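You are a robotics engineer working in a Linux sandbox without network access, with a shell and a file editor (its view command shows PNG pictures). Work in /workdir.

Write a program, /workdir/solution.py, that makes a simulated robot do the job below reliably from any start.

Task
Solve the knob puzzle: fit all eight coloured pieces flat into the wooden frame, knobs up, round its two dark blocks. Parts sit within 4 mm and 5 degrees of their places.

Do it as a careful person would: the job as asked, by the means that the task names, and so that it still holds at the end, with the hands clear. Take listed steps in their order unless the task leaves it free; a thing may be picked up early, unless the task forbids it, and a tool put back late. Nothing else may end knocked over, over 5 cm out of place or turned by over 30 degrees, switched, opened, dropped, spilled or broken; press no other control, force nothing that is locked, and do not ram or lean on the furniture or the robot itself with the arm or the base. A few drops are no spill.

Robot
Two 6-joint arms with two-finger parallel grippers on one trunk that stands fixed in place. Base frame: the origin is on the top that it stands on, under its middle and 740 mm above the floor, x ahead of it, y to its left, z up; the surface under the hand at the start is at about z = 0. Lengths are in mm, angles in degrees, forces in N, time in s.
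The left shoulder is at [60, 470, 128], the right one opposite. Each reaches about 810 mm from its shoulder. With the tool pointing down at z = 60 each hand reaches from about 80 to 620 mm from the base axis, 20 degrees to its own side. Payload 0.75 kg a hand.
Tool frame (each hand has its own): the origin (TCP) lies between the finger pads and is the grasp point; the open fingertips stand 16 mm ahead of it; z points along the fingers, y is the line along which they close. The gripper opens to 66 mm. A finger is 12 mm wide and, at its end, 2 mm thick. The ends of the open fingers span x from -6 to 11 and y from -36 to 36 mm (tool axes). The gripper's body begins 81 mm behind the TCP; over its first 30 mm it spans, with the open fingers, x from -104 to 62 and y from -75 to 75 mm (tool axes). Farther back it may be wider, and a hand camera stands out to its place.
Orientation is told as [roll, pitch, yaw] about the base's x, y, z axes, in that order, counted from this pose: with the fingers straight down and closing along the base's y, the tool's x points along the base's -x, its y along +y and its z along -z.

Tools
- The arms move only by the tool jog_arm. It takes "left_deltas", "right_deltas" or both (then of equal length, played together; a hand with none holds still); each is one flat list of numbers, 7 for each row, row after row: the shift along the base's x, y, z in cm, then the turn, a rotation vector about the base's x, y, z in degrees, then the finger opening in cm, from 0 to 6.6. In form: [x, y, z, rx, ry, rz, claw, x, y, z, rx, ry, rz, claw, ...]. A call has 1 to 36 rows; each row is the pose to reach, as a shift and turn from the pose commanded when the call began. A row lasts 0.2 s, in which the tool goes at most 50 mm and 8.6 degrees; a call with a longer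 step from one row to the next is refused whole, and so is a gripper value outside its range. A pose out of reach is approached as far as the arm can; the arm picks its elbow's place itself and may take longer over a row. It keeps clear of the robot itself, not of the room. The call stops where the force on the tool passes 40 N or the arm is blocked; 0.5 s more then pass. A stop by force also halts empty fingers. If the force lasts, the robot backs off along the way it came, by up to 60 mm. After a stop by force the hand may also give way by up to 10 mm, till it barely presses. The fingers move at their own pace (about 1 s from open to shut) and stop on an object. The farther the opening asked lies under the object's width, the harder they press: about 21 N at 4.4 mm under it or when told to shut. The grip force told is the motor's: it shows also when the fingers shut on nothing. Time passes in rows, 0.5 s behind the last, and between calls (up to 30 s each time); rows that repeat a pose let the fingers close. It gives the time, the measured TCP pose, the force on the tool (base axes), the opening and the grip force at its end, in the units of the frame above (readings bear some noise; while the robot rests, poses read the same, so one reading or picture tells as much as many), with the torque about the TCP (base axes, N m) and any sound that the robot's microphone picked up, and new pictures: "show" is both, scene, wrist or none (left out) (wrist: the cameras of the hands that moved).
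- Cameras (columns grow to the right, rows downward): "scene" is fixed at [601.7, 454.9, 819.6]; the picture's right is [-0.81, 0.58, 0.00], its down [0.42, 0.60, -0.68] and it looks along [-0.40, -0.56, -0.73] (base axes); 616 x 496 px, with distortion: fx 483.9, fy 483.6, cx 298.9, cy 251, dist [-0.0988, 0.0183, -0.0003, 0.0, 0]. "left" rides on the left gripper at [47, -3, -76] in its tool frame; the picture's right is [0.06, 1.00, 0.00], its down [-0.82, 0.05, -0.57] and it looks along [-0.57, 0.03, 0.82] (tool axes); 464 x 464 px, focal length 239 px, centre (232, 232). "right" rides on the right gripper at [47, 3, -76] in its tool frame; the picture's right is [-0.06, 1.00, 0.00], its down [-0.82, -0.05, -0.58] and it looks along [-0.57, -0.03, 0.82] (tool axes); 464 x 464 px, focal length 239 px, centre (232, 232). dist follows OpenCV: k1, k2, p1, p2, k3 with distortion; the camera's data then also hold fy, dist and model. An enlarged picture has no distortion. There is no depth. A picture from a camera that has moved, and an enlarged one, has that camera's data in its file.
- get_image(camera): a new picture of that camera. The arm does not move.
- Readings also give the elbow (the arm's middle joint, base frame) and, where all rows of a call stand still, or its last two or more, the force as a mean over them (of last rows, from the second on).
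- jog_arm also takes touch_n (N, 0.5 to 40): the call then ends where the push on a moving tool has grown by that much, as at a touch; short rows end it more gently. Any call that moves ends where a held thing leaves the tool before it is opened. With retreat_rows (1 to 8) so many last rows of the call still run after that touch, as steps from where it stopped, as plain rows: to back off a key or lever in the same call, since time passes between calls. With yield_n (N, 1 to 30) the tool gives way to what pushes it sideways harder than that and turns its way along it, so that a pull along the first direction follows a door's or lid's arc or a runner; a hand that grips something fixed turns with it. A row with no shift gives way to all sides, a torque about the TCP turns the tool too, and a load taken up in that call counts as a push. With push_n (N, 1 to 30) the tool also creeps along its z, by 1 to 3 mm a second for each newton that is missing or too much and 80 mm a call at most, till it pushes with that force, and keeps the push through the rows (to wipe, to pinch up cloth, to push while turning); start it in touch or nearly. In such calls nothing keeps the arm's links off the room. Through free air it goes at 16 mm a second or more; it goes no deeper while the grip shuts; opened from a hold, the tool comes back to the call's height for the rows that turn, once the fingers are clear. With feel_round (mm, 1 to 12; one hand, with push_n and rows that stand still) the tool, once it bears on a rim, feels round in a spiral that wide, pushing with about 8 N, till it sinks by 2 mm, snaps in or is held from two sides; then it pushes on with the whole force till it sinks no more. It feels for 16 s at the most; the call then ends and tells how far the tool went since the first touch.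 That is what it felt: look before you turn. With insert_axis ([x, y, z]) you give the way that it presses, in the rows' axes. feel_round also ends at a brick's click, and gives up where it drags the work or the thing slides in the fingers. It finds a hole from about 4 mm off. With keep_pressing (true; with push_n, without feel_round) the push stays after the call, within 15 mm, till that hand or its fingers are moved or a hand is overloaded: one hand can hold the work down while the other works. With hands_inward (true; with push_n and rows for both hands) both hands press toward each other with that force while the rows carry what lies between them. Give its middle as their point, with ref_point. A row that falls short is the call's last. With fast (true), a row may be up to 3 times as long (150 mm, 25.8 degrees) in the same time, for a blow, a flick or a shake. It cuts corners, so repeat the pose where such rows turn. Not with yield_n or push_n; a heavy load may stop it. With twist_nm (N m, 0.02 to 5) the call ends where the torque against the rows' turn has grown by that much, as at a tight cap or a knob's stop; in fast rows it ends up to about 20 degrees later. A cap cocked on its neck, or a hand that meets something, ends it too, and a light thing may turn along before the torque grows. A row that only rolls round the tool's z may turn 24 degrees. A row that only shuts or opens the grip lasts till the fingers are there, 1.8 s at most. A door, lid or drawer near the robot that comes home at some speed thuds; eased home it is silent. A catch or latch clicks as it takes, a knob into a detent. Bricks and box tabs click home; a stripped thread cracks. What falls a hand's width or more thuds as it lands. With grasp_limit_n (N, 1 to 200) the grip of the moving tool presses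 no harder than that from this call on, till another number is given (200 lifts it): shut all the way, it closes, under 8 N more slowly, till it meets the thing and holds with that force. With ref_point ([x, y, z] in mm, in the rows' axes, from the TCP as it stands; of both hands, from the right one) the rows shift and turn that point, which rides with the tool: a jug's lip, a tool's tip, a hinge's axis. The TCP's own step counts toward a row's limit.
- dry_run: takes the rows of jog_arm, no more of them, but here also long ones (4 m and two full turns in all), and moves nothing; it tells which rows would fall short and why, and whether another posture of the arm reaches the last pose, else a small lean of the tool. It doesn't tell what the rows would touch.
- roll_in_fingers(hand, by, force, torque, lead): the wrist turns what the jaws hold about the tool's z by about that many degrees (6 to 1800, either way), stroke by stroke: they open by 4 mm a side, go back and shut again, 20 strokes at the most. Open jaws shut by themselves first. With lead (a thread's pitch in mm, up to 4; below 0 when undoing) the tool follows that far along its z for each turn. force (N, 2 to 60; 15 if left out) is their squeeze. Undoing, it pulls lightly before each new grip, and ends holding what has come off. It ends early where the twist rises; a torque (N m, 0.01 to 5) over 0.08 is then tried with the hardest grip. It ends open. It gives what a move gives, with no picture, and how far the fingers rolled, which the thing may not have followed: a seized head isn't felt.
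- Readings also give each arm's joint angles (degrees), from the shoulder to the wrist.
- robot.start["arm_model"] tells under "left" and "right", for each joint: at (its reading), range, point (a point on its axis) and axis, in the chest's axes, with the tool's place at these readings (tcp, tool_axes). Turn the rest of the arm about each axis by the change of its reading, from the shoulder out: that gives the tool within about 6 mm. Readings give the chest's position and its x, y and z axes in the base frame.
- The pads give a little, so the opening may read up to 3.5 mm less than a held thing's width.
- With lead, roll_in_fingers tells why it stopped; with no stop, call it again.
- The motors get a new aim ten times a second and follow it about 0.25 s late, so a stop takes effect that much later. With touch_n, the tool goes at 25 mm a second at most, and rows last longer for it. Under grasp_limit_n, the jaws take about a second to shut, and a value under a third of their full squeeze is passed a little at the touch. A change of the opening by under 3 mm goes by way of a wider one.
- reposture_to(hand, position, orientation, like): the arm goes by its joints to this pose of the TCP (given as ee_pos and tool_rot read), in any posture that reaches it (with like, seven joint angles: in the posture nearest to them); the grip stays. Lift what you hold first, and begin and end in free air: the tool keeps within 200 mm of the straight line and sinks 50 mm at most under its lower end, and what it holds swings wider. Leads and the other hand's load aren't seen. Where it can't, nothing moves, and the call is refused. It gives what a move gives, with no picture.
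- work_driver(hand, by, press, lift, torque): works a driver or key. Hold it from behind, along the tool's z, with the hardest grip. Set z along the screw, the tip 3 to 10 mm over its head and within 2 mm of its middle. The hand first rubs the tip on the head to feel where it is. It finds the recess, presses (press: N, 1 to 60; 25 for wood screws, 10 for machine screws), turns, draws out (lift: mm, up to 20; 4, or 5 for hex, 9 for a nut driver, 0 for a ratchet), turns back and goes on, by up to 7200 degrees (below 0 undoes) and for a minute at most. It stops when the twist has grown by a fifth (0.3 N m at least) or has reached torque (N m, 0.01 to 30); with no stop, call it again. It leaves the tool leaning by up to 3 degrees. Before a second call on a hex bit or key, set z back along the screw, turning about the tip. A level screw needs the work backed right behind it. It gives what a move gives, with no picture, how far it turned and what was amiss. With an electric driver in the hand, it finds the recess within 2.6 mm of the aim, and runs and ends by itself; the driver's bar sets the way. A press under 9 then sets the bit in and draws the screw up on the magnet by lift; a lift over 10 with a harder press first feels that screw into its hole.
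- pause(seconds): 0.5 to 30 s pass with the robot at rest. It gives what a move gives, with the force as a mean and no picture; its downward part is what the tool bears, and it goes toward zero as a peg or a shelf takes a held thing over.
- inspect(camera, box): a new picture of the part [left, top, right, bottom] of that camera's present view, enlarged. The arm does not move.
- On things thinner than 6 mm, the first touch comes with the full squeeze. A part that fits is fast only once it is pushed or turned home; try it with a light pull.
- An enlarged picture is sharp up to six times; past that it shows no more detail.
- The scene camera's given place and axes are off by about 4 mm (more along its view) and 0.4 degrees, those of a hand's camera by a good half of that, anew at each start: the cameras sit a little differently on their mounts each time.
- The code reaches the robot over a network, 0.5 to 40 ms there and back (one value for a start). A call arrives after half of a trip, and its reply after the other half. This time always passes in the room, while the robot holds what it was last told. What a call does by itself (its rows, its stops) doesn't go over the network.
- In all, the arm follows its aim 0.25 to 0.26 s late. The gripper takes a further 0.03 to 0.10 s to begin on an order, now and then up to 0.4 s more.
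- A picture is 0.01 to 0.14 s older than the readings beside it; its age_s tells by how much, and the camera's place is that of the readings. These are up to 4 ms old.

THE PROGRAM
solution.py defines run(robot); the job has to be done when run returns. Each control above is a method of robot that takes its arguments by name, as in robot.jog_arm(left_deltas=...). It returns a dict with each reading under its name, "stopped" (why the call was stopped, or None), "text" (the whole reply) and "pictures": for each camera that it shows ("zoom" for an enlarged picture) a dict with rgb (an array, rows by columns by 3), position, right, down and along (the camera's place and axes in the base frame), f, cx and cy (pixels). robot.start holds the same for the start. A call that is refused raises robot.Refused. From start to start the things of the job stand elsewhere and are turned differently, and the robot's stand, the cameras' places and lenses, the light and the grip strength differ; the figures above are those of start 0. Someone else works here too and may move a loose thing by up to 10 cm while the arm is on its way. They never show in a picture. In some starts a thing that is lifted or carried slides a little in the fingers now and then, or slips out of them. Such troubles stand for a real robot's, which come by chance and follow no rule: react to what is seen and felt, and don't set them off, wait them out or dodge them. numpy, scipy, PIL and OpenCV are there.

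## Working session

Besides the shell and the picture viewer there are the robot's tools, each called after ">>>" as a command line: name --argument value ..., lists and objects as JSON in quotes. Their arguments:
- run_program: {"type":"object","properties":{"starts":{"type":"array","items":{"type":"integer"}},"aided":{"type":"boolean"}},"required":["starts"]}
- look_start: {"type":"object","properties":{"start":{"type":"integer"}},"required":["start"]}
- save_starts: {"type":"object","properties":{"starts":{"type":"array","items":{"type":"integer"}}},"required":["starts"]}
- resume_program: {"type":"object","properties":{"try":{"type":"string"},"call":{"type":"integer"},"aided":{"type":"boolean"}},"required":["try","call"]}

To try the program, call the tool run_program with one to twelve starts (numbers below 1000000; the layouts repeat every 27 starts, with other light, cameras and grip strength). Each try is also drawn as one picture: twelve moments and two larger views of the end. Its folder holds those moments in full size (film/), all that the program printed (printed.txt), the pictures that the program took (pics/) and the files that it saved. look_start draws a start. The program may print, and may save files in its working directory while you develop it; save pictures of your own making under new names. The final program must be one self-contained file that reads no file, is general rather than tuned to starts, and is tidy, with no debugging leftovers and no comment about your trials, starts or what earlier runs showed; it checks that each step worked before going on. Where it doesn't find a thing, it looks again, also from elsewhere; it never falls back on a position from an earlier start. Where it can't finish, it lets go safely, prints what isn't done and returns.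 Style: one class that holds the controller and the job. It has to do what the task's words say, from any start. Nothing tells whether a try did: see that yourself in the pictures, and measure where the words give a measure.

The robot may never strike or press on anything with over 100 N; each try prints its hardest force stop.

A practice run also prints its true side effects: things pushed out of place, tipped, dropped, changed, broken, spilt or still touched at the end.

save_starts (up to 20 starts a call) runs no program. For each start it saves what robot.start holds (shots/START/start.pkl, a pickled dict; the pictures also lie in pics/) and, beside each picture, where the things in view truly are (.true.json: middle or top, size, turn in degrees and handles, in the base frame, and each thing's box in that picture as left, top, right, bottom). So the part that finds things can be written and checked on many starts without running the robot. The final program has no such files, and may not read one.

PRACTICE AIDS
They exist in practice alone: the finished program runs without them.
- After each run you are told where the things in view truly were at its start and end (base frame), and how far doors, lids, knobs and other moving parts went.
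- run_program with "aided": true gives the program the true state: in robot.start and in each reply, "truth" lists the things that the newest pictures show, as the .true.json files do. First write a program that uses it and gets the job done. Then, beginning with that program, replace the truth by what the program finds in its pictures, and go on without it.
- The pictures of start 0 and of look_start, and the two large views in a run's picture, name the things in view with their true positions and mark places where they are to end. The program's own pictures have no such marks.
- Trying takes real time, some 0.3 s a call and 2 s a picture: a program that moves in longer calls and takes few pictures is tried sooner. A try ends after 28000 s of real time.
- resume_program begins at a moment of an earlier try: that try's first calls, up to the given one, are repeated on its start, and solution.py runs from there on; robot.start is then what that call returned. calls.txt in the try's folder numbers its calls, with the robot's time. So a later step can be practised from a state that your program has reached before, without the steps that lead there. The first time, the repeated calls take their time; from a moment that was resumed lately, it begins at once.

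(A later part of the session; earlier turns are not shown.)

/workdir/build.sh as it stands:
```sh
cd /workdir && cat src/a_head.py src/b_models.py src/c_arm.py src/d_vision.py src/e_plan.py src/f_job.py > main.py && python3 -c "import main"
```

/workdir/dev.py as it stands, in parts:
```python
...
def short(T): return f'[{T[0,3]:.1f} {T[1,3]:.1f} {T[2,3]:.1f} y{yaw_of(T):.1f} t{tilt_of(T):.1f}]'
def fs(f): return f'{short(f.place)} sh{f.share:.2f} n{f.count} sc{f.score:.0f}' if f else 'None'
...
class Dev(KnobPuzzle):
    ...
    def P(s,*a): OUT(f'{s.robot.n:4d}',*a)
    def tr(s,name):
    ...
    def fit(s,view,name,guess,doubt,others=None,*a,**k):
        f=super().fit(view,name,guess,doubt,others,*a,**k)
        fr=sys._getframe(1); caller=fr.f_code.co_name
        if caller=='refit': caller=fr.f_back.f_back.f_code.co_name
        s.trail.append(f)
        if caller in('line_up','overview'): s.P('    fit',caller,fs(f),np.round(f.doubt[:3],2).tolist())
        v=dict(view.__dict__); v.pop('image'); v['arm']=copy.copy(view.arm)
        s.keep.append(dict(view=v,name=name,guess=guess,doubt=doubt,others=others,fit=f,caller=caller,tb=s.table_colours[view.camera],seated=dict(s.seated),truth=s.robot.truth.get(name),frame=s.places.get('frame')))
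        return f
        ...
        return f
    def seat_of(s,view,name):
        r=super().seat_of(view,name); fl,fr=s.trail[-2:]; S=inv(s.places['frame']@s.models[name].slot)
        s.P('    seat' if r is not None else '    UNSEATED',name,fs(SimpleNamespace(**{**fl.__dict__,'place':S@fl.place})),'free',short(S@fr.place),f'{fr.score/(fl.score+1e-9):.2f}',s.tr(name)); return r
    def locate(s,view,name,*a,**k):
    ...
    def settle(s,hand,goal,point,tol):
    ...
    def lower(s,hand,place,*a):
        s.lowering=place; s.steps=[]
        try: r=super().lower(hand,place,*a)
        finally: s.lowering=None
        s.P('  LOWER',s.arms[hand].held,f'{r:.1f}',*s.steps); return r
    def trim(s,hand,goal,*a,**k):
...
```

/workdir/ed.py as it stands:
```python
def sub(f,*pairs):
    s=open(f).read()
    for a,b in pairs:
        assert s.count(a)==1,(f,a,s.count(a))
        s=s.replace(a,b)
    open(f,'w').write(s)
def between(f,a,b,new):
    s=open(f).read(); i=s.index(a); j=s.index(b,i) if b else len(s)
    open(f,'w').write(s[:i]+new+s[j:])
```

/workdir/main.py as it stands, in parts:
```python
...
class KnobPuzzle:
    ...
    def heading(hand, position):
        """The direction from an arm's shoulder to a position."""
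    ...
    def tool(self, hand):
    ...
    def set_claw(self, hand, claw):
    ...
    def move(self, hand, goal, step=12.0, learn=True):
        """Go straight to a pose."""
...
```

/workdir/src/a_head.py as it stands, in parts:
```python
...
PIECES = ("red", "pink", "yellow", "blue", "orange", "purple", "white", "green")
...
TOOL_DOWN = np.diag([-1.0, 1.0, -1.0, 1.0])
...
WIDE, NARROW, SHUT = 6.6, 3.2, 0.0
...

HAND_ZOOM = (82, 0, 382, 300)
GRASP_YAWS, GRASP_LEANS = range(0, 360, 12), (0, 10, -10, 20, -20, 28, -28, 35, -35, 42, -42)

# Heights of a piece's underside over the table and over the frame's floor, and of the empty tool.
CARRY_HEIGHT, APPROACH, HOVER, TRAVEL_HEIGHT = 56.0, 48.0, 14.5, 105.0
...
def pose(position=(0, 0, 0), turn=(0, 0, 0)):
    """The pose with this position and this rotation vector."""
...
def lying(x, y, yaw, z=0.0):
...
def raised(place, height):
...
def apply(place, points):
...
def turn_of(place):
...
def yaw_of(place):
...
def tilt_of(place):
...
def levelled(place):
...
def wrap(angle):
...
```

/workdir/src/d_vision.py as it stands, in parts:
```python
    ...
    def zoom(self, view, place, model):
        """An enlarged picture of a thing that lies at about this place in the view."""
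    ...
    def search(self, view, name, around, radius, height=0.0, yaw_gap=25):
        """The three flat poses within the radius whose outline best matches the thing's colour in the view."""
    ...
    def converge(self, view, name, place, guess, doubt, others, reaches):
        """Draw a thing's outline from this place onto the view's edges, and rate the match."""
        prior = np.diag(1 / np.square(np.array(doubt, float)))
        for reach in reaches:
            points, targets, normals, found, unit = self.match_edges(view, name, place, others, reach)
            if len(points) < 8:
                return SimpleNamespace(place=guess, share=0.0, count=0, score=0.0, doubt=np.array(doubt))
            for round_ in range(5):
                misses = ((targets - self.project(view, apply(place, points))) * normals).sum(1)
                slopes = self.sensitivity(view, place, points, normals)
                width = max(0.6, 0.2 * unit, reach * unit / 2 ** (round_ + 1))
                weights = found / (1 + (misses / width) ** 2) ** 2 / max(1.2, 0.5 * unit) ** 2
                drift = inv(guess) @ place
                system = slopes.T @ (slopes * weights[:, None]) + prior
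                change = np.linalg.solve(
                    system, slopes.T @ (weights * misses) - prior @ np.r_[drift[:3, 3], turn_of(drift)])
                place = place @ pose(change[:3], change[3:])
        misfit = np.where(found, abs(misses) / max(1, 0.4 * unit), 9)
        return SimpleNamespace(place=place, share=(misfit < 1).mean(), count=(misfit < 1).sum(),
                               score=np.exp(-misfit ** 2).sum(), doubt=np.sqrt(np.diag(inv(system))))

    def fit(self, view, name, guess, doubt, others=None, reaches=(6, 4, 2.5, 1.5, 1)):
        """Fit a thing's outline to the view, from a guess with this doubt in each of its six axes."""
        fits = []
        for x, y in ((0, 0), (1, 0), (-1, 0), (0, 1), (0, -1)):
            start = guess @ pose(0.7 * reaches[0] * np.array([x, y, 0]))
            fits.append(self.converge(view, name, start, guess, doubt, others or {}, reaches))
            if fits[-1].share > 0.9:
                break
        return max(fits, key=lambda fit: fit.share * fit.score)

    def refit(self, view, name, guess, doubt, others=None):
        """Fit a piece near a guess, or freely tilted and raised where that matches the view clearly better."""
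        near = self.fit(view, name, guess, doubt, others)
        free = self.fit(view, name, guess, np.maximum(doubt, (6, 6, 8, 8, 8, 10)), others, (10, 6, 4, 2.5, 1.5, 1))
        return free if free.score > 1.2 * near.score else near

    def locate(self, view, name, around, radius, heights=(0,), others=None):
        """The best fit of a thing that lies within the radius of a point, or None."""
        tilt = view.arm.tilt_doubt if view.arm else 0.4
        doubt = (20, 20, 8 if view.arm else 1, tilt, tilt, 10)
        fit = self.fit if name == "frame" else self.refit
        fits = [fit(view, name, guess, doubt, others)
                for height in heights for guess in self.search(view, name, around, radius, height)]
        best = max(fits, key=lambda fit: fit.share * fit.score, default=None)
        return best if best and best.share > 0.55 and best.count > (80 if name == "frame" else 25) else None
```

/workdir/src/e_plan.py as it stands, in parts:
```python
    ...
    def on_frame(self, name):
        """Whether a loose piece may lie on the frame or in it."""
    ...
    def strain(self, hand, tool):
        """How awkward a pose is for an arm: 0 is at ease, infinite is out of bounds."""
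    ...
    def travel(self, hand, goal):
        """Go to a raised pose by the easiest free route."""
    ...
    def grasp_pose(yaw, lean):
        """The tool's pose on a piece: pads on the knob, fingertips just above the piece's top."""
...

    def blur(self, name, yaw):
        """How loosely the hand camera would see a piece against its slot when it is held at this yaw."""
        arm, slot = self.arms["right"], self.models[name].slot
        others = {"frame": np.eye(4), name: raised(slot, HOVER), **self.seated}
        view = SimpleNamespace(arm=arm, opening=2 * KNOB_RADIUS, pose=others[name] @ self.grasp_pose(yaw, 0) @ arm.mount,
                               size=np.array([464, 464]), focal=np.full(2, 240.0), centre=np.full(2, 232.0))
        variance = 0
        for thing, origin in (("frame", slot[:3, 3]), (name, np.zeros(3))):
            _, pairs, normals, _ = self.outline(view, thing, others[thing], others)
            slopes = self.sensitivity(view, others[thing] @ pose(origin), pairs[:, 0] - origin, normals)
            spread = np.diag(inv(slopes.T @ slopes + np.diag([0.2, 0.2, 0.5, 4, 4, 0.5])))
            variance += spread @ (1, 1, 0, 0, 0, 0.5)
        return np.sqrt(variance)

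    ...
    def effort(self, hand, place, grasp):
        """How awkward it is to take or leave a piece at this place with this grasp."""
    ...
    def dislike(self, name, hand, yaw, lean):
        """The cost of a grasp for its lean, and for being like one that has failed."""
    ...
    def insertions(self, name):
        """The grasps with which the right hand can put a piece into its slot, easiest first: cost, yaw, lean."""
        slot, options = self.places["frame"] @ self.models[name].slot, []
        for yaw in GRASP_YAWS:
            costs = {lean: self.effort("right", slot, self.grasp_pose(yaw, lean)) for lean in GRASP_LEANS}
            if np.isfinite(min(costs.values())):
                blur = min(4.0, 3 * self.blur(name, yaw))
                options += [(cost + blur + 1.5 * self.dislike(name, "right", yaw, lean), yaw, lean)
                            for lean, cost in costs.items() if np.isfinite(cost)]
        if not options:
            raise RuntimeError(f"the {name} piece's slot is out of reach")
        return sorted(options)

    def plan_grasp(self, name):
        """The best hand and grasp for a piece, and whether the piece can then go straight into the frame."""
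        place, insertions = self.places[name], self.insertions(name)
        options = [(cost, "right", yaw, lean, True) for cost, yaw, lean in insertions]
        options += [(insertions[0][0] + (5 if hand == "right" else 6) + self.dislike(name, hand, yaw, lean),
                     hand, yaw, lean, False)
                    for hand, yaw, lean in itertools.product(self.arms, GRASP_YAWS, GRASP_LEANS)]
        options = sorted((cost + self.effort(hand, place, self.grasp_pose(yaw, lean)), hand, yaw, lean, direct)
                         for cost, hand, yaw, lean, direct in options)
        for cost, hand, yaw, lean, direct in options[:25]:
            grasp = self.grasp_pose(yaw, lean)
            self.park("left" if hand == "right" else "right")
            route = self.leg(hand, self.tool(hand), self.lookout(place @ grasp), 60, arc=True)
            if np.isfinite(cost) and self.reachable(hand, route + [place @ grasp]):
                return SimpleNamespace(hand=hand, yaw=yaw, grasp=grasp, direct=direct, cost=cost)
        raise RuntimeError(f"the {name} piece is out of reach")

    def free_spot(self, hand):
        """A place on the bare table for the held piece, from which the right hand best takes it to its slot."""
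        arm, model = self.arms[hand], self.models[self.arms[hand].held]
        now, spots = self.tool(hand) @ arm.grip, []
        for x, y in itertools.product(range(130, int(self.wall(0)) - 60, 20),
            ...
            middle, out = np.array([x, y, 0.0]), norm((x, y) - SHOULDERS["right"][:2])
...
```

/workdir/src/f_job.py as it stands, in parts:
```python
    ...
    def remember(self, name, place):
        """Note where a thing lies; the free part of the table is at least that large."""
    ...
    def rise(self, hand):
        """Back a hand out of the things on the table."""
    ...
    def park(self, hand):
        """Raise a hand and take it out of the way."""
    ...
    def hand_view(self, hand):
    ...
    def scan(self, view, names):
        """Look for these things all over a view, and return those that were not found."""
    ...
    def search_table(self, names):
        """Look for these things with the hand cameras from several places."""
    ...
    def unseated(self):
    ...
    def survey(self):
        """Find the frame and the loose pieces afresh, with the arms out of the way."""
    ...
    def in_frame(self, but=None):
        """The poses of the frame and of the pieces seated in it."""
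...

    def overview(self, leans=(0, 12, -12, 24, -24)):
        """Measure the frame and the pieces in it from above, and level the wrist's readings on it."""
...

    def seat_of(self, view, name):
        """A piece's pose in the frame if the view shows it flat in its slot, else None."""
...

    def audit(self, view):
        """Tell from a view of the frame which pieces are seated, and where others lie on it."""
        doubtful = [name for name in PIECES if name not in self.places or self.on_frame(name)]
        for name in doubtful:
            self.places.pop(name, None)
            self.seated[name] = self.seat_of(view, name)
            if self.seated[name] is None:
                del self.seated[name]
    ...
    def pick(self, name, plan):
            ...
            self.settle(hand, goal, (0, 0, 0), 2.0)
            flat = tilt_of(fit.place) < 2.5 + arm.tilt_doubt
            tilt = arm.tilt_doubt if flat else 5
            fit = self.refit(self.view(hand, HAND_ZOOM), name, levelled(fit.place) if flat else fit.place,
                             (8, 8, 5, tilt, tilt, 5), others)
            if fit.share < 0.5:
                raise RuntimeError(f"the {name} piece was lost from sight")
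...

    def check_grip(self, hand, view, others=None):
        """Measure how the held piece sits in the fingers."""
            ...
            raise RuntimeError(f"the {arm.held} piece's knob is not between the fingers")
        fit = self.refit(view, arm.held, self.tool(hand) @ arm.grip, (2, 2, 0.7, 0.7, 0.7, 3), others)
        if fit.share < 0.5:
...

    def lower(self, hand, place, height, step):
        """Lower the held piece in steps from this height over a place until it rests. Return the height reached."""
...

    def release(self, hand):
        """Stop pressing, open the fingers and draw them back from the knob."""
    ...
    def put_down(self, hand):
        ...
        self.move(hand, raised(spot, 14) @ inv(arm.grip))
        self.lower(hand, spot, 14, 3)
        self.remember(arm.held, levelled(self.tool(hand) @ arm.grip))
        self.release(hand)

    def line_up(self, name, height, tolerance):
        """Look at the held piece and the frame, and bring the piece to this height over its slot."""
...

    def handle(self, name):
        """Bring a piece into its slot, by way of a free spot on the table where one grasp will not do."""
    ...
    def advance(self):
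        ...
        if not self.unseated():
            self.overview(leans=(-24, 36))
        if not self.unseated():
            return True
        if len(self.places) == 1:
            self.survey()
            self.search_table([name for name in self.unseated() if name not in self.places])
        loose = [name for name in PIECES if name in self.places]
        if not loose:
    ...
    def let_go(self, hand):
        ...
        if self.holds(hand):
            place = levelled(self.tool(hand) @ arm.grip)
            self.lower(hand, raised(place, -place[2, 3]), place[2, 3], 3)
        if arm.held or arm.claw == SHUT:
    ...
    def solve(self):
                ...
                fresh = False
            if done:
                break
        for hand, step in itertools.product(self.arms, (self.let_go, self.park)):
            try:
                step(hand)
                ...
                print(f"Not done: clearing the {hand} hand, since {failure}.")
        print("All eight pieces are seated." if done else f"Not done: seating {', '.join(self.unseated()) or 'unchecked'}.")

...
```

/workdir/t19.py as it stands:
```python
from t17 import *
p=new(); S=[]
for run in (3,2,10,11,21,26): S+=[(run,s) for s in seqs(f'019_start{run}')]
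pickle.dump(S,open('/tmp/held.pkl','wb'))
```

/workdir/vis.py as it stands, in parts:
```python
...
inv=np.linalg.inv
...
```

View /workdir/pics/m.png

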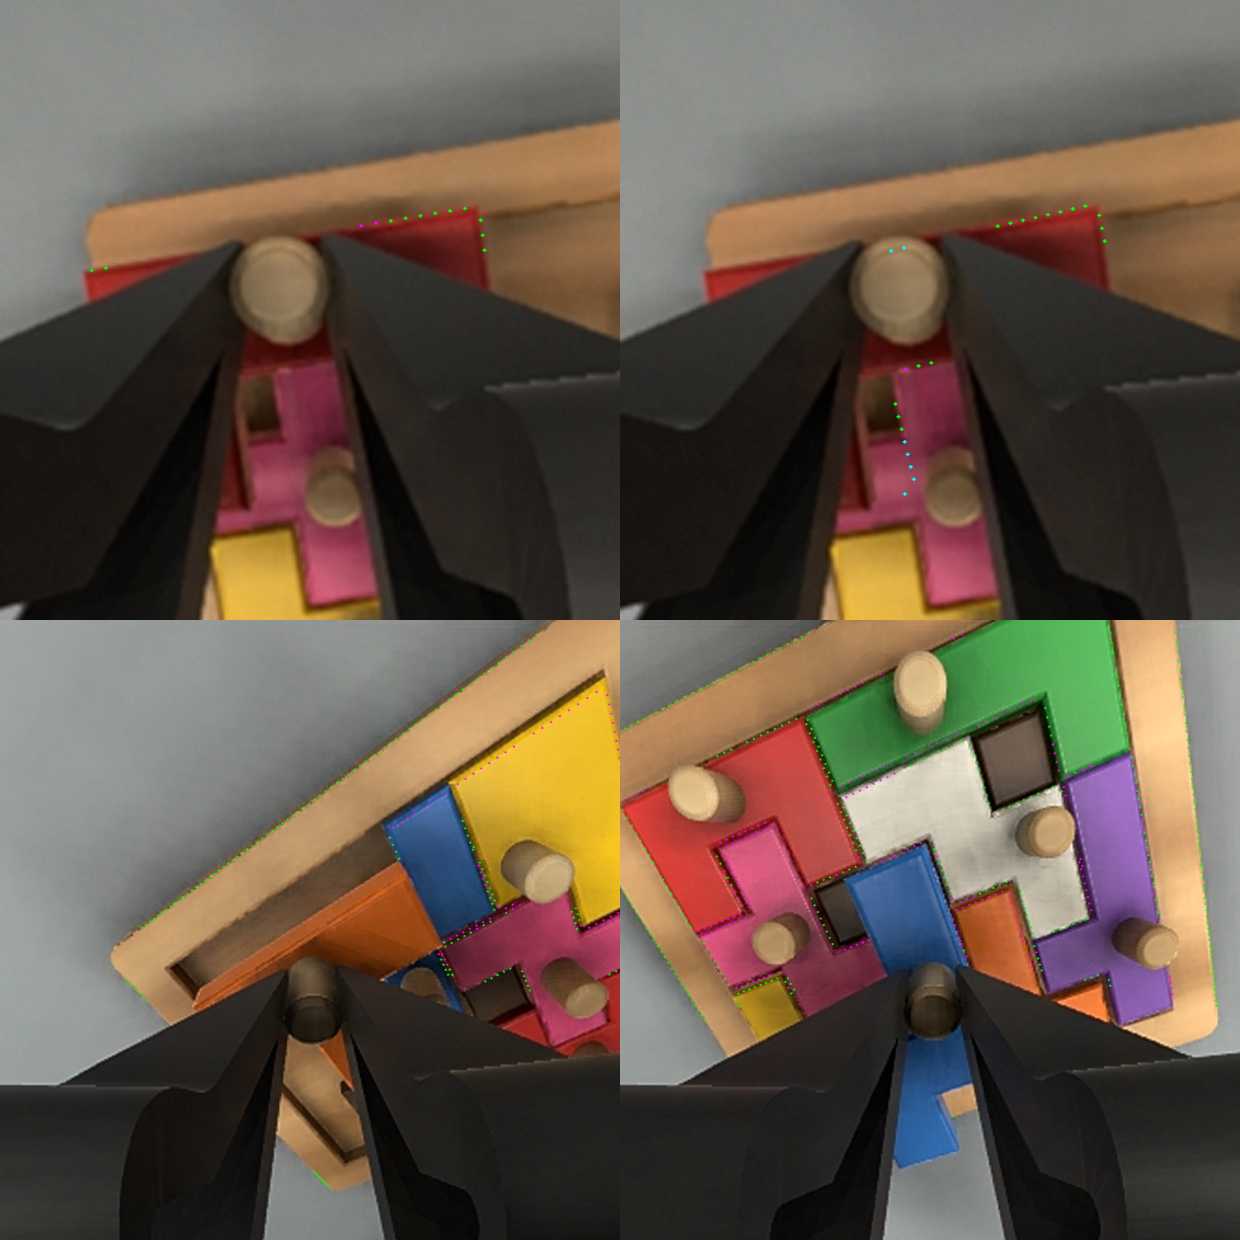

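```bash
cd /workdir && python3 - <<'EOF'
from ed import *
sub('src/d_vision.py',
('''        return SimpleNamespace(place=place, share=(misfit < 1).mean(), count=(misfit < 1).sum(),
                               score=np.exp(-misfit ** 2).sum(), doubt=np.sqrt(np.diag(inv(system))))''',
'''        share = (misfit < 1).mean()
        return SimpleNamespace(place=place, share=share, count=(misfit < 1).sum(),
                               score=share * np.exp(-misfit ** 2).sum(), doubt=np.sqrt(np.diag(inv(system))))'''),
('''        return max(fits, key=lambda fit: fit.share * fit.score)

    def refit''','''        return max(fits, key=lambda fit: fit.score)

    def refit'''),
('''        return free if free.score > 1.2 * near.score else near''','''        return free if free.score > 1.3 * near.score + 3 else near'''))
between('src/d_vision.py','    def locate(self',None,'''    def tilt_doubt(self, view):
        """By how much a view's tilt may be wrong: the wrist's readings err more as the tool leans."""
        if not view.arm:
            return 0.4
        return view.arm.tilt_doubt + (180 - tilt_of(self.tool(view.camera))) / 15

    def locate(self, view, name, around, radius, heights=(0,), others=None):
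        """The best fit of a thing that lies within the radius of a point, or None."""
        guesses = [guess for height in heights for guess in self.search(view, name, around, radius, height)]
        if name in self.places:
            guesses.append(levelled(self.places[name]))
        tilt, fit = self.tilt_doubt(view), self.fit if name == "frame" else self.refit
        fits = [fit(view, name, guess, (20, 20, 8 if view.arm else 1, tilt, tilt, 10), others) for guess in guesses]
        best = max(fits, key=lambda fit: fit.score, default=None)
        return best if best and best.share > 0.55 and best.count > (80 if name == "frame" else 25) else None

''')
sub('src/e_plan.py',
('''    def blur(self, name, yaw):
        """How loosely the hand camera would see a piece against its slot when it is held at this yaw."""''',
'''    def blur(self, name, grasp):
        """How loosely the hand camera would see a piece against its slot when it is held with this grasp."""'''),
('pose=others[name] @ self.grasp_pose(yaw, 0) @ arm.mount','pose=others[name] @ grasp @ arm.mount'))
between('src/e_plan.py','''        slot, options = self.places["frame"] @ self.models[name].slot, []''','    def plan_grasp','''        slot = self.places["frame"] @ self.models[name].slot
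        options = sorted((self.effort("right", slot, self.grasp_pose(yaw, lean))
                          + 1.5 * self.dislike(name, "right", yaw, lean), yaw, lean)
                         for yaw, lean in itertools.product(GRASP_YAWS, GRASP_LEANS))
        if np.isinf(options[0][0]):
            raise RuntimeError(f"the {name} piece's slot is out of reach")
        return sorted((cost + min(6.0, 3 * self.blur(name, self.grasp_pose(yaw, lean))), yaw, lean)
                      for cost, yaw, lean in options if cost < options[0][0] + 7)

''')
between('src/f_job.py','    def overview(self','    def seat_of','''    def level_on(self, view, frame):
        """Correct the right wrist's readings so that the frame lies level, and note where the frame then is."""
        arm, seen = self.arms["right"], inv(view.pose) @ frame
        arm.lean += apply(lying(0, 0, -self.heading("right", self.tool("right")[:3, 3])),
                          turn_of(levelled(frame) @ inv(frame)))
        view.pose = self.tool("right") @ arm.mount
        self.places["frame"] = view.pose @ seen

    def overview(self, turn=0):
        """Measure the frame and the pieces in it from above, with the hand turned by about this much."""
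        arm, frame = self.arms["right"], levelled(self.places["frame"])
        self.park("left")
        self.rise("right")
        self.set_claw("right", WIDE)
        wish, options = yaw_of(self.tool("right") @ TOOL_DOWN) + turn, []
        for aside, lean in itertools.product(range(-180, 180, 20), (0, 12, -12, 24, -24)):
            goal = lying(*frame[:2, 3], wish + aside) @ pose(turn=(0, lean, 0)) @ TOOL_DOWN @ pose(OVERLOOK)
            options.append((abs(lean) / 10 + abs(aside) / (50 if turn else 200) + self.strain("right", goal), goal))
        self.travel("right", min(options, key=lambda option: option[0])[1])
        view = self.hand_view("right")
        fit = self.locate(view, "frame", frame[:2, 3], 130)
        if not fit or norm((fit.place - frame)[:2, 3]) > 40:
            raise RuntimeError("the frame is not where it was")
        view = self.zoom(view, fit.place, self.models["frame"])
        fit = self.fit(view, "frame", fit.place, (5, 5, 5, 2, 2, 2), reaches=(3, 2, 1))
        spin = wrap(yaw_of(frame) - yaw_of(fit.place))
        if arm.tilt_doubt > 1 and abs(spin) < 10:
            arm.spin -= spin
        arm.tilt_doubt = 0.6
        self.level_on(view, fit.place)
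        self.audit(view)

''')
sub('src/a_head.py',('HAND_ZOOM = (82, 0, 382, 300)\n','HAND_ZOOM = (82, 0, 382, 300)\nOVERLOOK = (25, 0, -172)\n'))
between('src/f_job.py','    def seat_of(self','    def audit','''    def out_of_slot(self, name, place):
        """How far the cells of a piece at this place lie beside their slot, and above it, at the most."""
        cells = np.c_[self.models[name].cells, np.zeros(5)]
        offsets = apply(inv(self.places["frame"] @ self.models[name].slot) @ place, cells) - cells
        return norm(offsets[:, :2], axis=1).max(), offsets[:, 2].max()

    def seat_of(self, view, name, others):
        """A piece's pose in the frame if the view shows it flat in its slot, else None."""
        frame = self.places["frame"]
        flat = self.fit(view, name, frame @ self.models[name].slot, (2, 2, 0.05, 0.05, 0.05, 2), others, (3, 2, 1))
        free = self.fit(view, name, flat.place, (4, 4, 6, 6, 6, 3), others, (4, 3, 2, 1))
        lifted = self.out_of_slot(name, free.place)[1] > 5 and free.score > 1.4 * flat.score
        if flat.share > 0.55 and self.out_of_slot(name, flat.place)[0] < 3.2 and not lifted:
            return inv(frame) @ flat.place
        return None

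''')
between('src/f_job.py','''        doubtful = [name for name in PIECES if name not in self.places''','''        for name in doubtful:
            if name not in self.seated:''','''        doubtful = [name for name in PIECES if name not in self.places or self.on_frame(name)]
        seats = {name: self.seat_of(view, name, self.in_frame(but=name)) for name in doubtful}
        self.seated = {name: seat for name, seat in seats.items() if seat is not None}
        self.places = {name: place for name, place in self.places.items() if name not in doubtful}
''')
sub('src/f_job.py',
('''            flat = tilt_of(fit.place) < 2.5 + arm.tilt_doubt
            tilt = arm.tilt_doubt if flat else 5
            fit = self.refit(self.view(hand, HAND_ZOOM), name, levelled(fit.place) if flat else fit.place,
                             (8, 8, 5, tilt, tilt, 5), others)
''','''            view = self.view(hand, HAND_ZOOM)
            tilt = self.tilt_doubt(view)
            guess, tilt = (levelled(fit.place), tilt) if tilt_of(fit.place) < 2.5 + tilt else (fit.place, 5)
            fit = self.refit(view, name, guess, (8, 8, 5, tilt, tilt, 5), others)
'''))
between('src/f_job.py','    def lower(self','    def release','''    def lower(self, hand, place, start, end):
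        """Lower the held piece in short steps from one height over a place to another, or until it rests."""
        arm = self.arms[hand]
        point = apply(arm.grip, (*self.models[arm.held].middle, 0))
        for aim in np.linspace(start, end, int((start - end) / 2.8) + 2)[1:]:
            self.trim(hand, raised(place, aim) @ inv(arm.grip), point, learn=False)
            if apply(self.tool(hand), point)[2] - place[2, 3] > aim + 4:
                return

''')
between('src/f_job.py','    def line_up(self','    def handle','''    def sight(self, name, first=False):
        """Look at the held piece and at the frame below it. Return the slot's pose."""
        view = self.view("right")
        self.check_grip("right", view, {"frame": self.places["frame"]})
        tilt = self.tilt_doubt(view)
        doubt, reaches = (((8, 8, 5, tilt, tilt, 3), (9, 6, 4, 2.5, 1.5, 1)) if first
                          else ((3, 3, 1.5, 0.3, 0.3, 1), (4, 2.5, 1.5, 1)))
        fit = self.fit(view, "frame", levelled(self.places["frame"]), doubt, {name: self.held_at("right")}, reaches)
        if fit.share < 0.55 or fit.doubt[:2].max() > 1:
            raise RuntimeError("the frame is not where it was")
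        self.level_on(view, fit.place)
        return self.places["frame"] @ self.models[name].slot

    def line_up(self, slot, height, tolerance):
        """Bring the held piece to this height over its slot."""
        arm = self.arms["right"]
        goal = raised(slot, height) @ inv(arm.grip)
        if np.isinf(self.strain("right", goal)):
            raise RuntimeError(f"the {arm.held} piece has slid too far in the fingers")
        self.move("right", goal, 8)
        self.settle("right", goal, apply(arm.grip, (*self.models[arm.held].middle, 0)), tolerance)

    def insert(self, name):
        """Carry the held piece over its slot, line it up by sight, lower it, and let go once it is seen to be in."""
        arm = self.arms["right"]
        self.travel("right", raised(self.places["frame"] @ self.models[name].slot, APPROACH) @ inv(arm.grip))
        self.line_up(self.sight(name, first=True), APPROACH - 8, 1.2)
        self.line_up(self.sight(name), HOVER + 5, 1.0)
        for _ in range(3):
            slot = self.sight(name)
            self.line_up(slot, HOVER, 0.5)
            self.lower("right", slot, HOVER, -1.5)
            slot = self.sight(name)
            if self.out_of_slot(name, self.held_at("right"))[1] < 5:
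                self.release("right")
                self.seated[name] = self.models[name].slot
                return
            self.move("right", raised(self.tool("right"), HOVER + 5 - (self.held_at("right") - slot)[2, 3]), 8, learn=False)
        raise RuntimeError(f"the {name} piece does not go in")

''')
sub('src/f_job.py',
('''    def check_grip(self, hand, view, others=None):''','''    def held_at(self, hand):
        return self.tool(hand) @ self.arms[hand].grip

    def check_grip(self, hand, view, others=None):'''),
('fit = self.refit(view, arm.held, self.tool(hand) @ arm.grip,','fit = self.refit(view, arm.held, self.held_at(hand),'),
('''        self.lower(hand, spot, 14, 3)
        self.remember(arm.held, levelled(self.tool(hand) @ arm.grip))''','''        self.lower(hand, spot, 14, -20)
        self.remember(arm.held, levelled(self.held_at(hand)))'''),
('''            place = levelled(self.tool(hand) @ arm.grip)
            self.lower(hand, raised(place, -place[2, 3]), place[2, 3], 3)''','''            place = levelled(self.held_at(hand))
            self.lower(hand, place, 0, -20 - place[2, 3])'''),
('''            self.overview(leans=(-24, 36))''','''            self.overview(turn=180)'''),
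('''        if len(self.places) == 1:
            self.survey()
            self.search_table([name for name in self.unseated() if name not in self.places])
''','''        missing = [name for name in self.unseated() if name not in self.places]
        if missing:
            self.park("right")
            self.search_table(self.scan(self.view("scene"), missing))
'''),
('''        print("All eight pieces are seated." if done else f"Not done: seating {', '.join(self.unseated()) or 'unchecked'}.")''',
'''        if done:
            print("All eight pieces are seated.")
        else:
            print("Not done: " + (", ".join(f"seating {name}" for name in self.unseated()) or "the last check") + ".")'''))
sub('src/e_plan.py',('now, spots = self.tool(hand) @ arm.grip, []','now, spots = self.held_at(hand), []'))
sub('dev.py',
('''        s.trail.append(f)
        if caller in('line_up','overview'):''','''        s.trail.append(f)
        if caller in('sight','overview'):'''),
('''    def seat_of(s,view,name):
        r=super().seat_of(view,name); fl,fr=s.trail[-2:]; S=inv(s.places['frame']@s.models[name].slot)
        s.P('    seat' if r is not None else '    UNSEATED',name,fs(SimpleNamespace(**{**fl.__dict__,'place':S@fl.place})),'free',short(S@fr.place),f'{fr.score/(fl.score+1e-9):.2f}',s.tr(name)); return r''',
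'''    def seat_of(s,view,name,others):
        r=super().seat_of(view,name,others); fl,fr=s.trail[-2:]; S=inv(s.places['frame']@s.models[name].slot)
        s.P('    seat' if r is not None else '    UNSEATED',name,fs(SimpleNamespace(**{**fl.__dict__,'place':S@fl.place})),f'aside{s.out_of_slot(name,fl.place)[0]:.1f} free',short(S@fr.place),f'up{s.out_of_slot(name,fr.place)[1]:.1f} {fr.score/(fl.score+1e-9):.2f}',s.tr(name)); return r
    def sight(s,name,*a,**k):
        r=super().sight(name,*a,**k); d=inv(r)@s.held_at('right')
        if sys._getframe(1).f_locals.get('_') is not None: s.P('  SIGHT',short(d),'aside %.1f up %.1f'%s.out_of_slot(name,s.held_at('right')),s.tr(name))
        return r'''),
('''        try: r=super().lower(hand,place,*a)''','''        try: super().lower(hand,place,*a)'''),
('''s.arms[hand].held,f'{r:.1f}',*s.steps); return r''','''s.arms[hand].held,*s.steps)'''))
EOF
sh build.sh; python3 t20.py "[(0,0,0)]" 1; cat t11.py
```

```text
(0, 0, 0) 174 [0.17 0.26 0.4  0.55 0.92] [0.09 0.18 0.28 0.39] [0.83 0.85 0.89 0.98]
3 purple  sh1.00 | 286 0.7 z-0.2 sh0.97 | 290 0.2 z-0.1 sh1.00 | 294 0.2 z0.2 sh1.00 | 304 0.1 z0.3 sh0.98 | 314 0.2 z-0.1 sh1.00
2 purple  sh0.96 | 691 1.0 z-0.3 sh0.85 | 694 0.9 z0.3 sh0.94 | 697 0.2 z0.3 sh1.00
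10 pink    sh1.00 | 107 0.3 z-0.2 sh1.00 | 111 0.2 z0.0 sh1.00 | 115 0.2 z-0.2 sh0.95 | 122 0.6 z-0.1 sh1.00 | 131 0.7 z0.0 sh0.89 | 161 0.4 z0.2 sh0.91
10 white   sh0.91 | 547 0.2 z-0.0 sh0.93 | 551 0.1 z-0.0 sh0.99 | 554 0.1 z-0.0 sh0.93 | 563 0.8 z0.9 sh0.93
11 purple  sh0.98 | 256 4.8 z-4.0 sh0.92 | 260 0.2 z-0.0 sh0.95 | 264 0.1 z-0.0 sh0.98 | 274 1.7 z-0.2 sh0.89
11 green   sh1.00 | 557 2.6 z-0.0 sh0.95 | 561 0.0 z-0.1 sh0.95 | 565 0.1 z0.0 sh0.98
21 red     sh0.95 | 46 1.4 z-0.7 sh0.85 | 50 0.3 z-0.3 sh0.85 | 53 0.3 z-0.2 sh0.98
21 yellow  sh0.96 | 149 0.9 z0.0 sh0.98 | 152 0.0 z-0.1 sh0.98 | 155 0.1 z0.0 sh1.00
21 purple  sh1.00 | 305 1.9 z-0.0 sh1.00 | 308 0.2 z0.0 sh0.94 | 311 0.2 z0.2 sh0.98
26 red     sh1.00 | 45 2.1 z0.0 sh1.00 | 48 0.1 z0.0 sh1.00 | 51 0.0 z-0.0 sh1.00 | 60 0.2 z0.1 sh1.00
26 pink    sh0.98 | 106 0.8 z-0.3 sh0.94 | 109 0.1 z-0.3 sh0.98 | 112 0.5 z0.1 sh0.96
26 green   sh1.00 | 534 2.0 z-0.6 sh0.93 | 538 0.1 z-0.2 sh0.97 | 541 0.1 z-0.1 sh1.00
from off import *
import json,glob,sys,time
from vis import knob_of
def T(s):
    d={}
    for f in glob.glob(f'shots/{s}/pics/*.true.json'):
        j=json.load(open(f)); j=j if isinstance(j,list) else j.get('things',j)
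        for t in j:
            if 'puzzle' in t['name']: d[t['name'].split()[0].replace('wooden','frame')]=t
    return d
class K(KnobPuzzle):
    def reachable(s,*a): return True
    def park(s,h): pass
for s in map(int,sys.argv[1:]):
    st=pickle.load(open(f'shots/{s}/start.pkl','rb')); p=K(SimpleNamespace(start=st))
    p.find_walls(p.as_view('scene',st['pictures']['scene']))
    for n,t in T(s).items(): p.remember(n,lying(*knob_of(t)))
    out=[]; t0=time.time()
    while len(p.places)>1:
        n=max([n for n in PIECES if n in p.places],key=p.urgency); o=n+':'
        try:
          for i in range(4):
            pl=p.plan_grasp(n); lean=turn_of(pose(turn=(0,0,-pl.yaw))@pl.grasp@TOOL_DOWN)[1]
            o+=f"{pl.hand[0]}{lean:.0f}/{pl.cost:.0f}"; place=p.places.pop(n)
            if pl.direct: break
            a=p.arms[pl.hand]; a.held=n; a.grip=inv(pl.grasp); a.joints=p.joints_for(pl.hand,raised(place@pl.grasp,56))
            p.remember(n,p.free_spot(pl.hand)); o+='>'
        except RuntimeError as e: o+='FAIL '+str(e); p.places.pop(n,None)
        p.seated[n]=p.models[n].slot; out.append(o)
    print(s,int(p.wall(0)),int(p.wall(1)),*out,f'{time.time()-t0:.0f}s',flush=True)
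```

```bash
cd /workdir && python3 - <<'EOF'
from ed import *
sub('src/f_job.py',('''self.check_grip("right", view, {"frame": self.places["frame"]})''','''self.check_grip("right", view, self.in_frame())'''))
EOF
sh build.sh; (python3 t11.py 4 5 7 9 > /tmp/a.txt &  python3 t11.py 13 14 10 26 > /tmp/b.txt; wait); cat /tmp/a.txt /tmp/b.txt
```

```text
4 710 570 yellow:r0/1 blue:r0/1 orange:r0/1 purple:r0/1 white:r0/1 green:r10/2 red:r28/6 pink:r20/3 25s
5 670 570 yellow:r0/1 blue:r0/1 orange:r28/4 purple:r10/2 white:r0/1 red:r20/3 pink:r20/3 green:r28/5 38s
7 706 574 red:r0/1 yellow:r0/1 blue:r0/1 orange:r0/1 purple:r28/5 green:r0/1 pink:r28/4 white:l28/10>r0/1 41s
9 682 572 red:r0/1 yellow:r0/1 blue:r20/3 orange:r0/1 purple:r28/8 pink:r28/4 white:r28/4 green:r10/2 26s
13 572 570 red:r0/1 pink:r10/2 yellow:r10/2 blue:r28/7 orange:r0/1 purple:r20/4 white:r28/4 green:r0/1 24s
14 626 684 red:r0/1 pink:r0/1 yellow:r20/3 blue:r0/1 orange:r0/1 purple:r10/3 white:r0/1 green:r0/1 33s
10 724 570 red:r20/6 pink:r20/3 yellow:r-10/3 blue:r10/2 orange:r0/1 purple:r20/3 green:r10/2 white:r35/9 26s
26 716 570 red:r20/3 pink:r10/2 yellow:r0/1 blue:r10/2 orange:r0/1 purple:r28/9>r10/2 white:r35/8 green:r35/5 29s
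```

>>> run_program --starts '[4,5,7,9,13,10]' --aided true

```text
start 4: the program ran to its end; ended at 680 s after 481 calls; force stops 0; side effects: none; picture: runs/020_start4/film.png
truly, at the start (base frame, mm): wooden puzzle frame middle [325.0, -179.0, 9.0], turned 92.0 degrees; red puzzle piece middle [350.0, 118.0, 16.0], turned 84.0 degrees; blue puzzle piece middle [386.0, -350.0, 16.0], turned 176.0 degrees; yellow puzzle piece middle [325.0, -25.0, 16.0], turned -55.0 degrees; green puzzle piece middle [184.0, -276.0, 16.0], turned 65.0 degrees; orange puzzle piece middle [515.0, -293.0, 16.0], turned 161.0 degrees; pink puzzle piece middle [505.0, -81.0, 16.0], turned -30.0 degrees; purple puzzle piece middle [318.0, -380.0, 16.0], turned -173.0 degrees; white puzzle piece middle [111.0, 41.0, 16.0], turned 138.0 degrees; control board leaflet middle [614.0, 490.0, 133.0], turned -90.0 degrees; red fuse middle [361.0, 303.0, 19.0], turned -90.0 degrees; green terminal block middle [413.0, 297.0, 20.0], turned -90.0 degrees; purple stepper driver middle [415.0, 649.0, 12.0], turned -180.0 degrees; blue fuse middle [361.0, 275.0, 19.0], turned -90.0 degrees; green terminal block middle [413.0, 255.0, 20.0], turned -90.0 degrees; black relay middle [335.0, 680.0, 18.0], turned -96.0 degrees
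truly, at the end (base frame, mm): wooden puzzle frame middle [325.0, -179.0, 9.0], turned 93.0 degrees; red puzzle piece middle [364.0, -136.0, 26.0], turned 93.0 degrees; blue puzzle piece middle [304.0, -169.0, 26.0], turned 92.0 degrees; yellow puzzle piece middle [293.0, -130.0, 26.0], turned 93.0 degrees; green puzzle piece middle [367.0, -207.0, 26.0], turned 93.0 degrees; orange puzzle piece middle [295.0, -199.0, 26.0], turned 92.0 degrees; pink puzzle piece middle [333.0, -138.0, 26.0], turned 93.0 degrees; purple puzzle piece middle [307.0, -229.0, 26.0], turned 93.0 degrees; white puzzle piece middle [336.0, -199.0, 26.0], turned 93.0 degrees; red fuse middle [361.0, 303.0, 19.0], turned -90.0 degrees; blue fuse middle [361.0, 275.0, 19.0], turned -90.0 degrees; yellow fuse middle [361.0, 247.0, 19.0], turned -90.0 degrees; green terminal block middle [413.0, 297.0, 20.0], turned -90.0 degrees; brown capacitor middle [361.0, 211.0, 29.0], turned -90.0 degrees; pink parts holder middle [385.0, 255.0, 8.0], turned -90.0 degrees; green terminal block middle [413.0, 255.0, 20.0], turned -90.0 degrees
All eight pieces are seated.
seated 8 calls 481

start 5: the program ran to its end; ended at 753 s after 547 calls; force stops 0; side effects: none; picture: runs/020_start5/film.png
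truly, at the start (base frame, mm): wooden puzzle frame middle [292.0, -188.0, 9.0], turned 6.0 degrees; red puzzle piece middle [390.0, 23.0, 16.0], turned -15.0 degrees; blue puzzle piece middle [485.0, -346.0, 16.0], turned -6.0 degrees; yellow puzzle piece middle [424.0, -454.0, 16.0], turned -152.0 degrees; green puzzle piece middle [223.0, 147.0, 16.0], turned 135.0 degrees; orange puzzle piece middle [131.0, -330.0, 16.0], turned 1.0 degrees; pink puzzle piece middle [506.0, -43.0, 16.0], turned -177.0 degrees; purple puzzle piece middle [241.0, -360.0, 16.0], turned -97.0 degrees; white puzzle piece middle [197.0, 32.0, 16.0], turned 99.0 degrees; brown capacitor middle [311.0, 211.0, 29.0], turned -90.0 degrees; green terminal block middle [363.0, 213.0, 20.0], turned -90.0 degrees; yellow fuse middle [311.0, 247.0, 19.0], turned -90.0 degrees; green terminal block middle [363.0, 255.0, 20.0], turned -90.0 degrees; blue fuse middle [311.0, 275.0, 19.0], turned -90.0 degrees; pink parts holder middle [335.0, 255.0, 8.0], turned -90.0 degrees; red fuse middle [311.0, 303.0, 19.0], turned -90.0 degrees
truly, at the end (base frame, mm): wooden puzzle frame middle [293.0, -187.0, 9.0], turned 6.0 degrees; red puzzle piece middle [337.0, -223.0, 26.0], turned 6.0 degrees; blue puzzle piece middle [301.0, -166.0, 26.0], turned 5.0 degrees; yellow puzzle piece middle [340.0, -152.0, 26.0], turned 6.0 degrees; green puzzle piece middle [267.0, -229.0, 26.0], turned 7.0 degrees; orange puzzle piece middle [270.0, -159.0, 26.0], turned 6.0 degrees; pink puzzle piece middle [334.0, -193.0, 26.0], turned 6.0 degrees; purple puzzle piece middle [241.0, -172.0, 26.0], turned 5.0 degrees; white puzzle piece middle [273.0, -198.0, 26.0], turned 6.0 degrees; red fuse middle [311.0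, 303.0, 19.0], turned -90.0 degrees; blue fuse middle [311.0, 275.0, 19.0], turned -90.0 degrees; green terminal block middle [363.0, 297.0, 20.0], turned -90.0 degrees; yellow fuse middle [311.0, 247.0, 19.0], turned -90.0 degrees; brown capacitor middle [311.0, 211.0, 29.0], turned -90.0 degrees; green terminal block middle [363.0, 255.0, 20.0], turned -90.0 degrees; pink parts holder middle [335.0, 255.0, 8.0], turned -90.0 degrees
All eight pieces are seated.
seated 8 calls 547

start 7: the program ran to its end; ended at 810 s after 573 calls; force stops 0; side effects: none; picture: runs/020_start7/film.png
truly, at the start (base frame, mm): wooden puzzle frame middle [387.0, -153.0, 9.0], turned 11.0 degrees; red puzzle piece middle [165.0, -44.0, 16.0], turned 63.0 degrees; blue puzzle piece middle [277.0, -343.0, 16.0], turned 140.0 degrees; yellow puzzle piece middle [543.0, -299.0, 16.0], turned 153.0 degrees; green puzzle piece middle [300.0, 5.0, 16.0], turned -87.0 degrees; orange puzzle piece middle [211.0, -179.0, 16.0], turned 150.0 degrees; pink puzzle piece middle [389.0, 62.0, 16.0], turned 79.0 degrees; purple puzzle piece middle [112.0, -311.0, 16.0], turned 49.0 degrees; white puzzle piece middle [535.0, 46.0, 16.0], turned -161.0 degrees; brown capacitor middle [361.0, 211.0, 29.0], turned -90.0 degrees; green terminal block middle [413.0, 213.0, 20.0], turned -90.0 degrees; yellow fuse middle [361.0, 247.0, 19.0], turned -90.0 degrees; green terminal block middle [413.0, 255.0, 20.0], turned -90.0 degrees; pink parts holder middle [385.0, 255.0, 8.0], turned -90.0 degrees; blue fuse middle [361.0, 275.0, 19.0], turned -90.0 degrees; red fuse middle [361.0, 303.0, 19.0], turned -90.0 degrees
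truly, at the end (base frame, mm): wooden puzzle frame middle [387.0, -153.0, 9.0], turned 11.0 degrees; red puzzle piece middle [434.0, -184.0, 26.0], turned 11.0 degrees; blue puzzle piece middle [394.0, -131.0, 26.0], turned 11.0 degrees; yellow puzzle piece middle [431.0, -113.0, 26.0], turned 11.0 degrees; green puzzle piece middle [365.0, -198.0, 26.0], turned 11.0 degrees; orange puzzle piece middle [363.0, -127.0, 26.0], turned 11.0 degrees; pink puzzle piece middle [428.0, -154.0, 26.0], turned 11.0 degrees; purple puzzle piece middle [334.0, -143.0, 26.0], turned 12.0 degrees; white puzzle piece middle [369.0, -166.0, 26.0], turned 10.0 degrees; red fuse middle [361.0, 303.0, 19.0], turned -90.0 degrees; blue fuse middle [361.0, 275.0, 19.0], turned -90.0 degrees; yellow fuse middle [361.0, 247.0, 19.0], turned -90.0 degrees; green terminal block middle [413.0, 297.0, 20.0], turned -90.0 degrees; brown capacitor middle [361.0, 211.0, 29.0], turned -90.0 degrees; pink parts holder middle [385.0, 255.0, 8.0], turned -90.0 degrees; green terminal block middle [413.0, 255.0, 20.0], turned -90.0 degrees
Looking again, since the red piece was lost from sight.
All eight pieces are seated.
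seated 8 calls 573

start 9: the program ran to its end; ended at 687 s after 540 calls; force stops 0; side effects: none; picture: runs/020_start9/film.png
truly, at the start (base frame, mm): wooden puzzle frame middle [391.0, -332.0, 9.0], turned -91.0 degrees; red puzzle piece middle [374.0, -83.0, 16.0], turned -14.0 degrees; blue puzzle piece middle [44.0, -253.0, 16.0], turned -42.0 degrees; yellow puzzle piece middle [274.0, -79.0, 16.0], turned 162.0 degrees; green puzzle piece middle [188.0, 86.0, 16.0], turned -23.0 degrees; orange puzzle piece middle [214.0, -175.0, 16.0], turned -119.0 degrees; pink puzzle piece middle [307.0, 125.0, 16.0], turned -142.0 degrees; purple puzzle piece middle [434.0, -532.0, 16.0], turned 127.0 degrees; white puzzle piece middle [453.0, 12.0, 16.0], turned 135.0 degrees; brown capacitor middle [311.0, 211.0, 29.0], turned -90.0 degrees; green terminal block middle [363.0, 213.0, 20.0], turned -90.0 degrees; yellow fuse middle [311.0, 247.0, 19.0], turned -90.0 degrees; green terminal block middle [363.0, 255.0, 20.0], turned -90.0 degrees; pink parts holder middle [335.0, 255.0, 8.0], turned -90.0 degrees; blue fuse middle [311.0, 275.0, 19.0], turned -90.0 degrees; red fuse middle [311.0, 303.0, 19.0], turned -90.0 degrees
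truly, at the end (base frame, mm): wooden puzzle frame middle [392.0, -332.0, 9.0], turned -92.0 degrees; red puzzle piece middle [351.0, -371.0, 26.0], turned -92.0 degrees; blue puzzle piece middle [412.0, -342.0, 26.0], turned -91.0 degrees; yellow puzzle piece middle [421.0, -383.0, 26.0], turned -92.0 degrees; green puzzle piece middle [354.0, -300.0, 26.0], turned -91.0 degrees; orange puzzle piece middle [423.0, -313.0, 26.0], turned -91.0 degrees; pink puzzle piece middle [382.0, -372.0, 26.0], turned -91.0 degrees; purple puzzle piece middle [414.0, -282.0, 26.0], turned -92.0 degrees; white puzzle piece middle [383.0, -312.0, 26.0], turned -92.0 degrees; red fuse middle [311.0, 303.0, 19.0], turned -90.0 degrees; blue fuse middle [311.0, 275.0, 19.0], turned -90.0 degrees; green terminal block middle [363.0, 297.0, 20.0], turned -90.0 degrees; yellow fuse middle [311.0, 247.0, 19.0], turned -90.0 degrees; brown capacitor middle [311.0, 211.0, 29.0], turned -90.0 degrees; green terminal block middle [363.0, 255.0, 20.0], turned -90.0 degrees; pink parts holder middle [335.0, 255.0, 8.0], turned -90.0 degrees
All eight pieces are seated.
seated 8 calls 540

start 13: the program ran to its end; ended at 857 s after 621 calls; force stops 0; side effects: none; picture: runs/020_start13/film.png
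truly, at the start (base frame, mm): wooden puzzle frame middle [355.0, -295.0, 9.0], turned -87.0 degrees; red puzzle piece middle [280.0, -129.0, 16.0], turned 156.0 degrees; blue puzzle piece middle [532.0, -313.0, 16.0], turned 163.0 degrees; yellow puzzle piece middle [500.0, -217.0, 16.0], turned 40.0 degrees; green puzzle piece middle [212.0, 57.0, 16.0], turned -103.0 degrees; orange puzzle piece middle [119.0, -182.0, 16.0], turned -124.0 degrees; pink puzzle piece middle [390.0, -18.0, 16.0], turned -68.0 degrees; purple puzzle piece middle [407.0, -499.0, 16.0], turned 155.0 degrees; white puzzle piece middle [491.0, -128.0, 16.0], turned 168.0 degrees; brown capacitor middle [361.0, 211.0, 29.0], turned -90.0 degrees; green terminal block middle [413.0, 213.0, 20.0], turned -90.0 degrees; yellow fuse middle [361.0, 247.0, 19.0], turned -90.0 degrees; pink parts holder middle [385.0, 255.0, 8.0], turned -90.0 degrees; green terminal block middle [413.0, 255.0, 20.0], turned -90.0 degrees; blue fuse middle [361.0, 275.0, 19.0], turned -90.0 degrees; green terminal block middle [413.0, 297.0, 20.0], turned -90.0 degrees
truly, at the end (base frame, mm): wooden puzzle frame middle [356.0, -295.0, 9.0], turned -87.0 degrees; red puzzle piece middle [318.0, -337.0, 26.0], turned -87.0 degrees; blue puzzle piece middle [377.0, -304.0, 26.0], turned -87.0 degrees; yellow puzzle piece middle [389.0, -343.0, 26.0], turned -87.0 degrees; green puzzle piece middle [314.0, -267.0, 26.0], turned -87.0 degrees; orange puzzle piece middle [385.0, -273.0, 26.0], turned -87.0 degrees; pink puzzle piece middle [348.0, -335.0, 26.0], turned -87.0 degrees; purple puzzle piece middle [374.0, -243.0, 26.0], turned -87.0 degrees; white puzzle piece middle [346.0, -274.0, 26.0], turned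 -86.0 degrees; blue fuse middle [361.0, 275.0, 19.0], turned -90.0 degrees; yellow fuse middle [361.0, 247.0, 19.0], turned -90.0 degrees; green terminal block middle [413.0, 297.0, 20.0], turned -90.0 degrees; brown capacitor middle [361.0, 211.0, 29.0], turned -90.0 degrees; pink parts holder middle [385.0, 255.0, 8.0], turned -90.0 degrees; green terminal block middle [413.0, 255.0, 20.0], turned -90.0 degrees; green terminal block middle [413.0, 213.0, 20.0], turned -90.0 degrees
Looking again, since the green piece does not go in.
All eight pieces are seated.
seated 8 calls 621

start 10: the program ran to its end; ended at 773 s after 553 calls; force stops 0; side effects: none; picture: runs/020_start10/film.png
truly, at the start (base frame, mm): wooden puzzle frame middle [521.0, -178.0, 9.0], turned 77.0 degrees; red puzzle piece middle [241.0, 1.0, 16.0], turned -40.0 degrees; blue puzzle piece middle [571.0, -353.0, 16.0], turned -83.0 degrees; yellow puzzle piece middle [297.0, -437.0, 16.0], turned 80.0 degrees; green puzzle piece middle [223.0, -174.0, 16.0], turned 46.0 degrees; orange puzzle piece middle [318.0, -282.0, 16.0], turned 100.0 degrees; pink puzzle piece middle [321.0, -115.0, 16.0], turned 33.0 degrees; purple puzzle piece middle [215.0, -372.0, 16.0], turned 86.0 degrees; white puzzle piece middle [512.0, 48.0, 16.0], turned 143.0 degrees; brown capacitor middle [361.0, 211.0, 29.0], turned -90.0 degrees; green terminal block middle [413.0, 213.0, 20.0], turned -90.0 degrees; yellow fuse middle [361.0, 247.0, 19.0], turned -90.0 degrees; green terminal block middle [413.0, 255.0, 20.0], turned -90.0 degrees; pink parts holder middle [385.0, 255.0, 8.0], turned -90.0 degrees; blue fuse middle [361.0, 275.0, 19.0], turned -90.0 degrees;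 red fuse middle [361.0, 303.0, 19.0], turned -90.0 degrees
truly, at the end (base frame, mm): wooden puzzle frame middle [521.0, -177.0, 9.0], turned 77.0 degrees; red puzzle piece middle [570.0, -147.0, 26.0], turned 77.0 degrees; blue puzzle piece middle [505.0, -163.0, 26.0], turned 76.0 degrees; yellow puzzle piece middle [504.0, -121.0, 26.0], turned 76.0 degrees; green puzzle piece middle [553.0, -216.0, 26.0], turned 77.0 degrees; orange puzzle piece middle [488.0, -189.0, 26.0], turned 76.0 degrees; pink puzzle piece middle [540.0, -141.0, 26.0], turned 76.0 degrees; purple puzzle piece middle [490.0, -221.0, 26.0], turned 75.0 degrees; white puzzle piece middle [526.0, -198.0, 26.0], turned 76.0 degrees; red fuse middle [361.0, 303.0, 19.0], turned -90.0 degrees; blue fuse middle [361.0, 275.0, 19.0], turned -90.0 degrees; green terminal block middle [413.0, 297.0, 20.0], turned -90.0 degrees; brown capacitor middle [361.0, 211.0, 29.0], turned -90.0 degrees; pink parts holder middle [385.0, 255.0, 8.0], turned -90.0 degrees; green terminal block middle [413.0, 255.0, 20.0], turned -90.0 degrees; control board leaflet middle [614.0, 490.0, 133.0], turned -90.0 degrees
All eight pieces are seated.
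seated 8 calls 553
```

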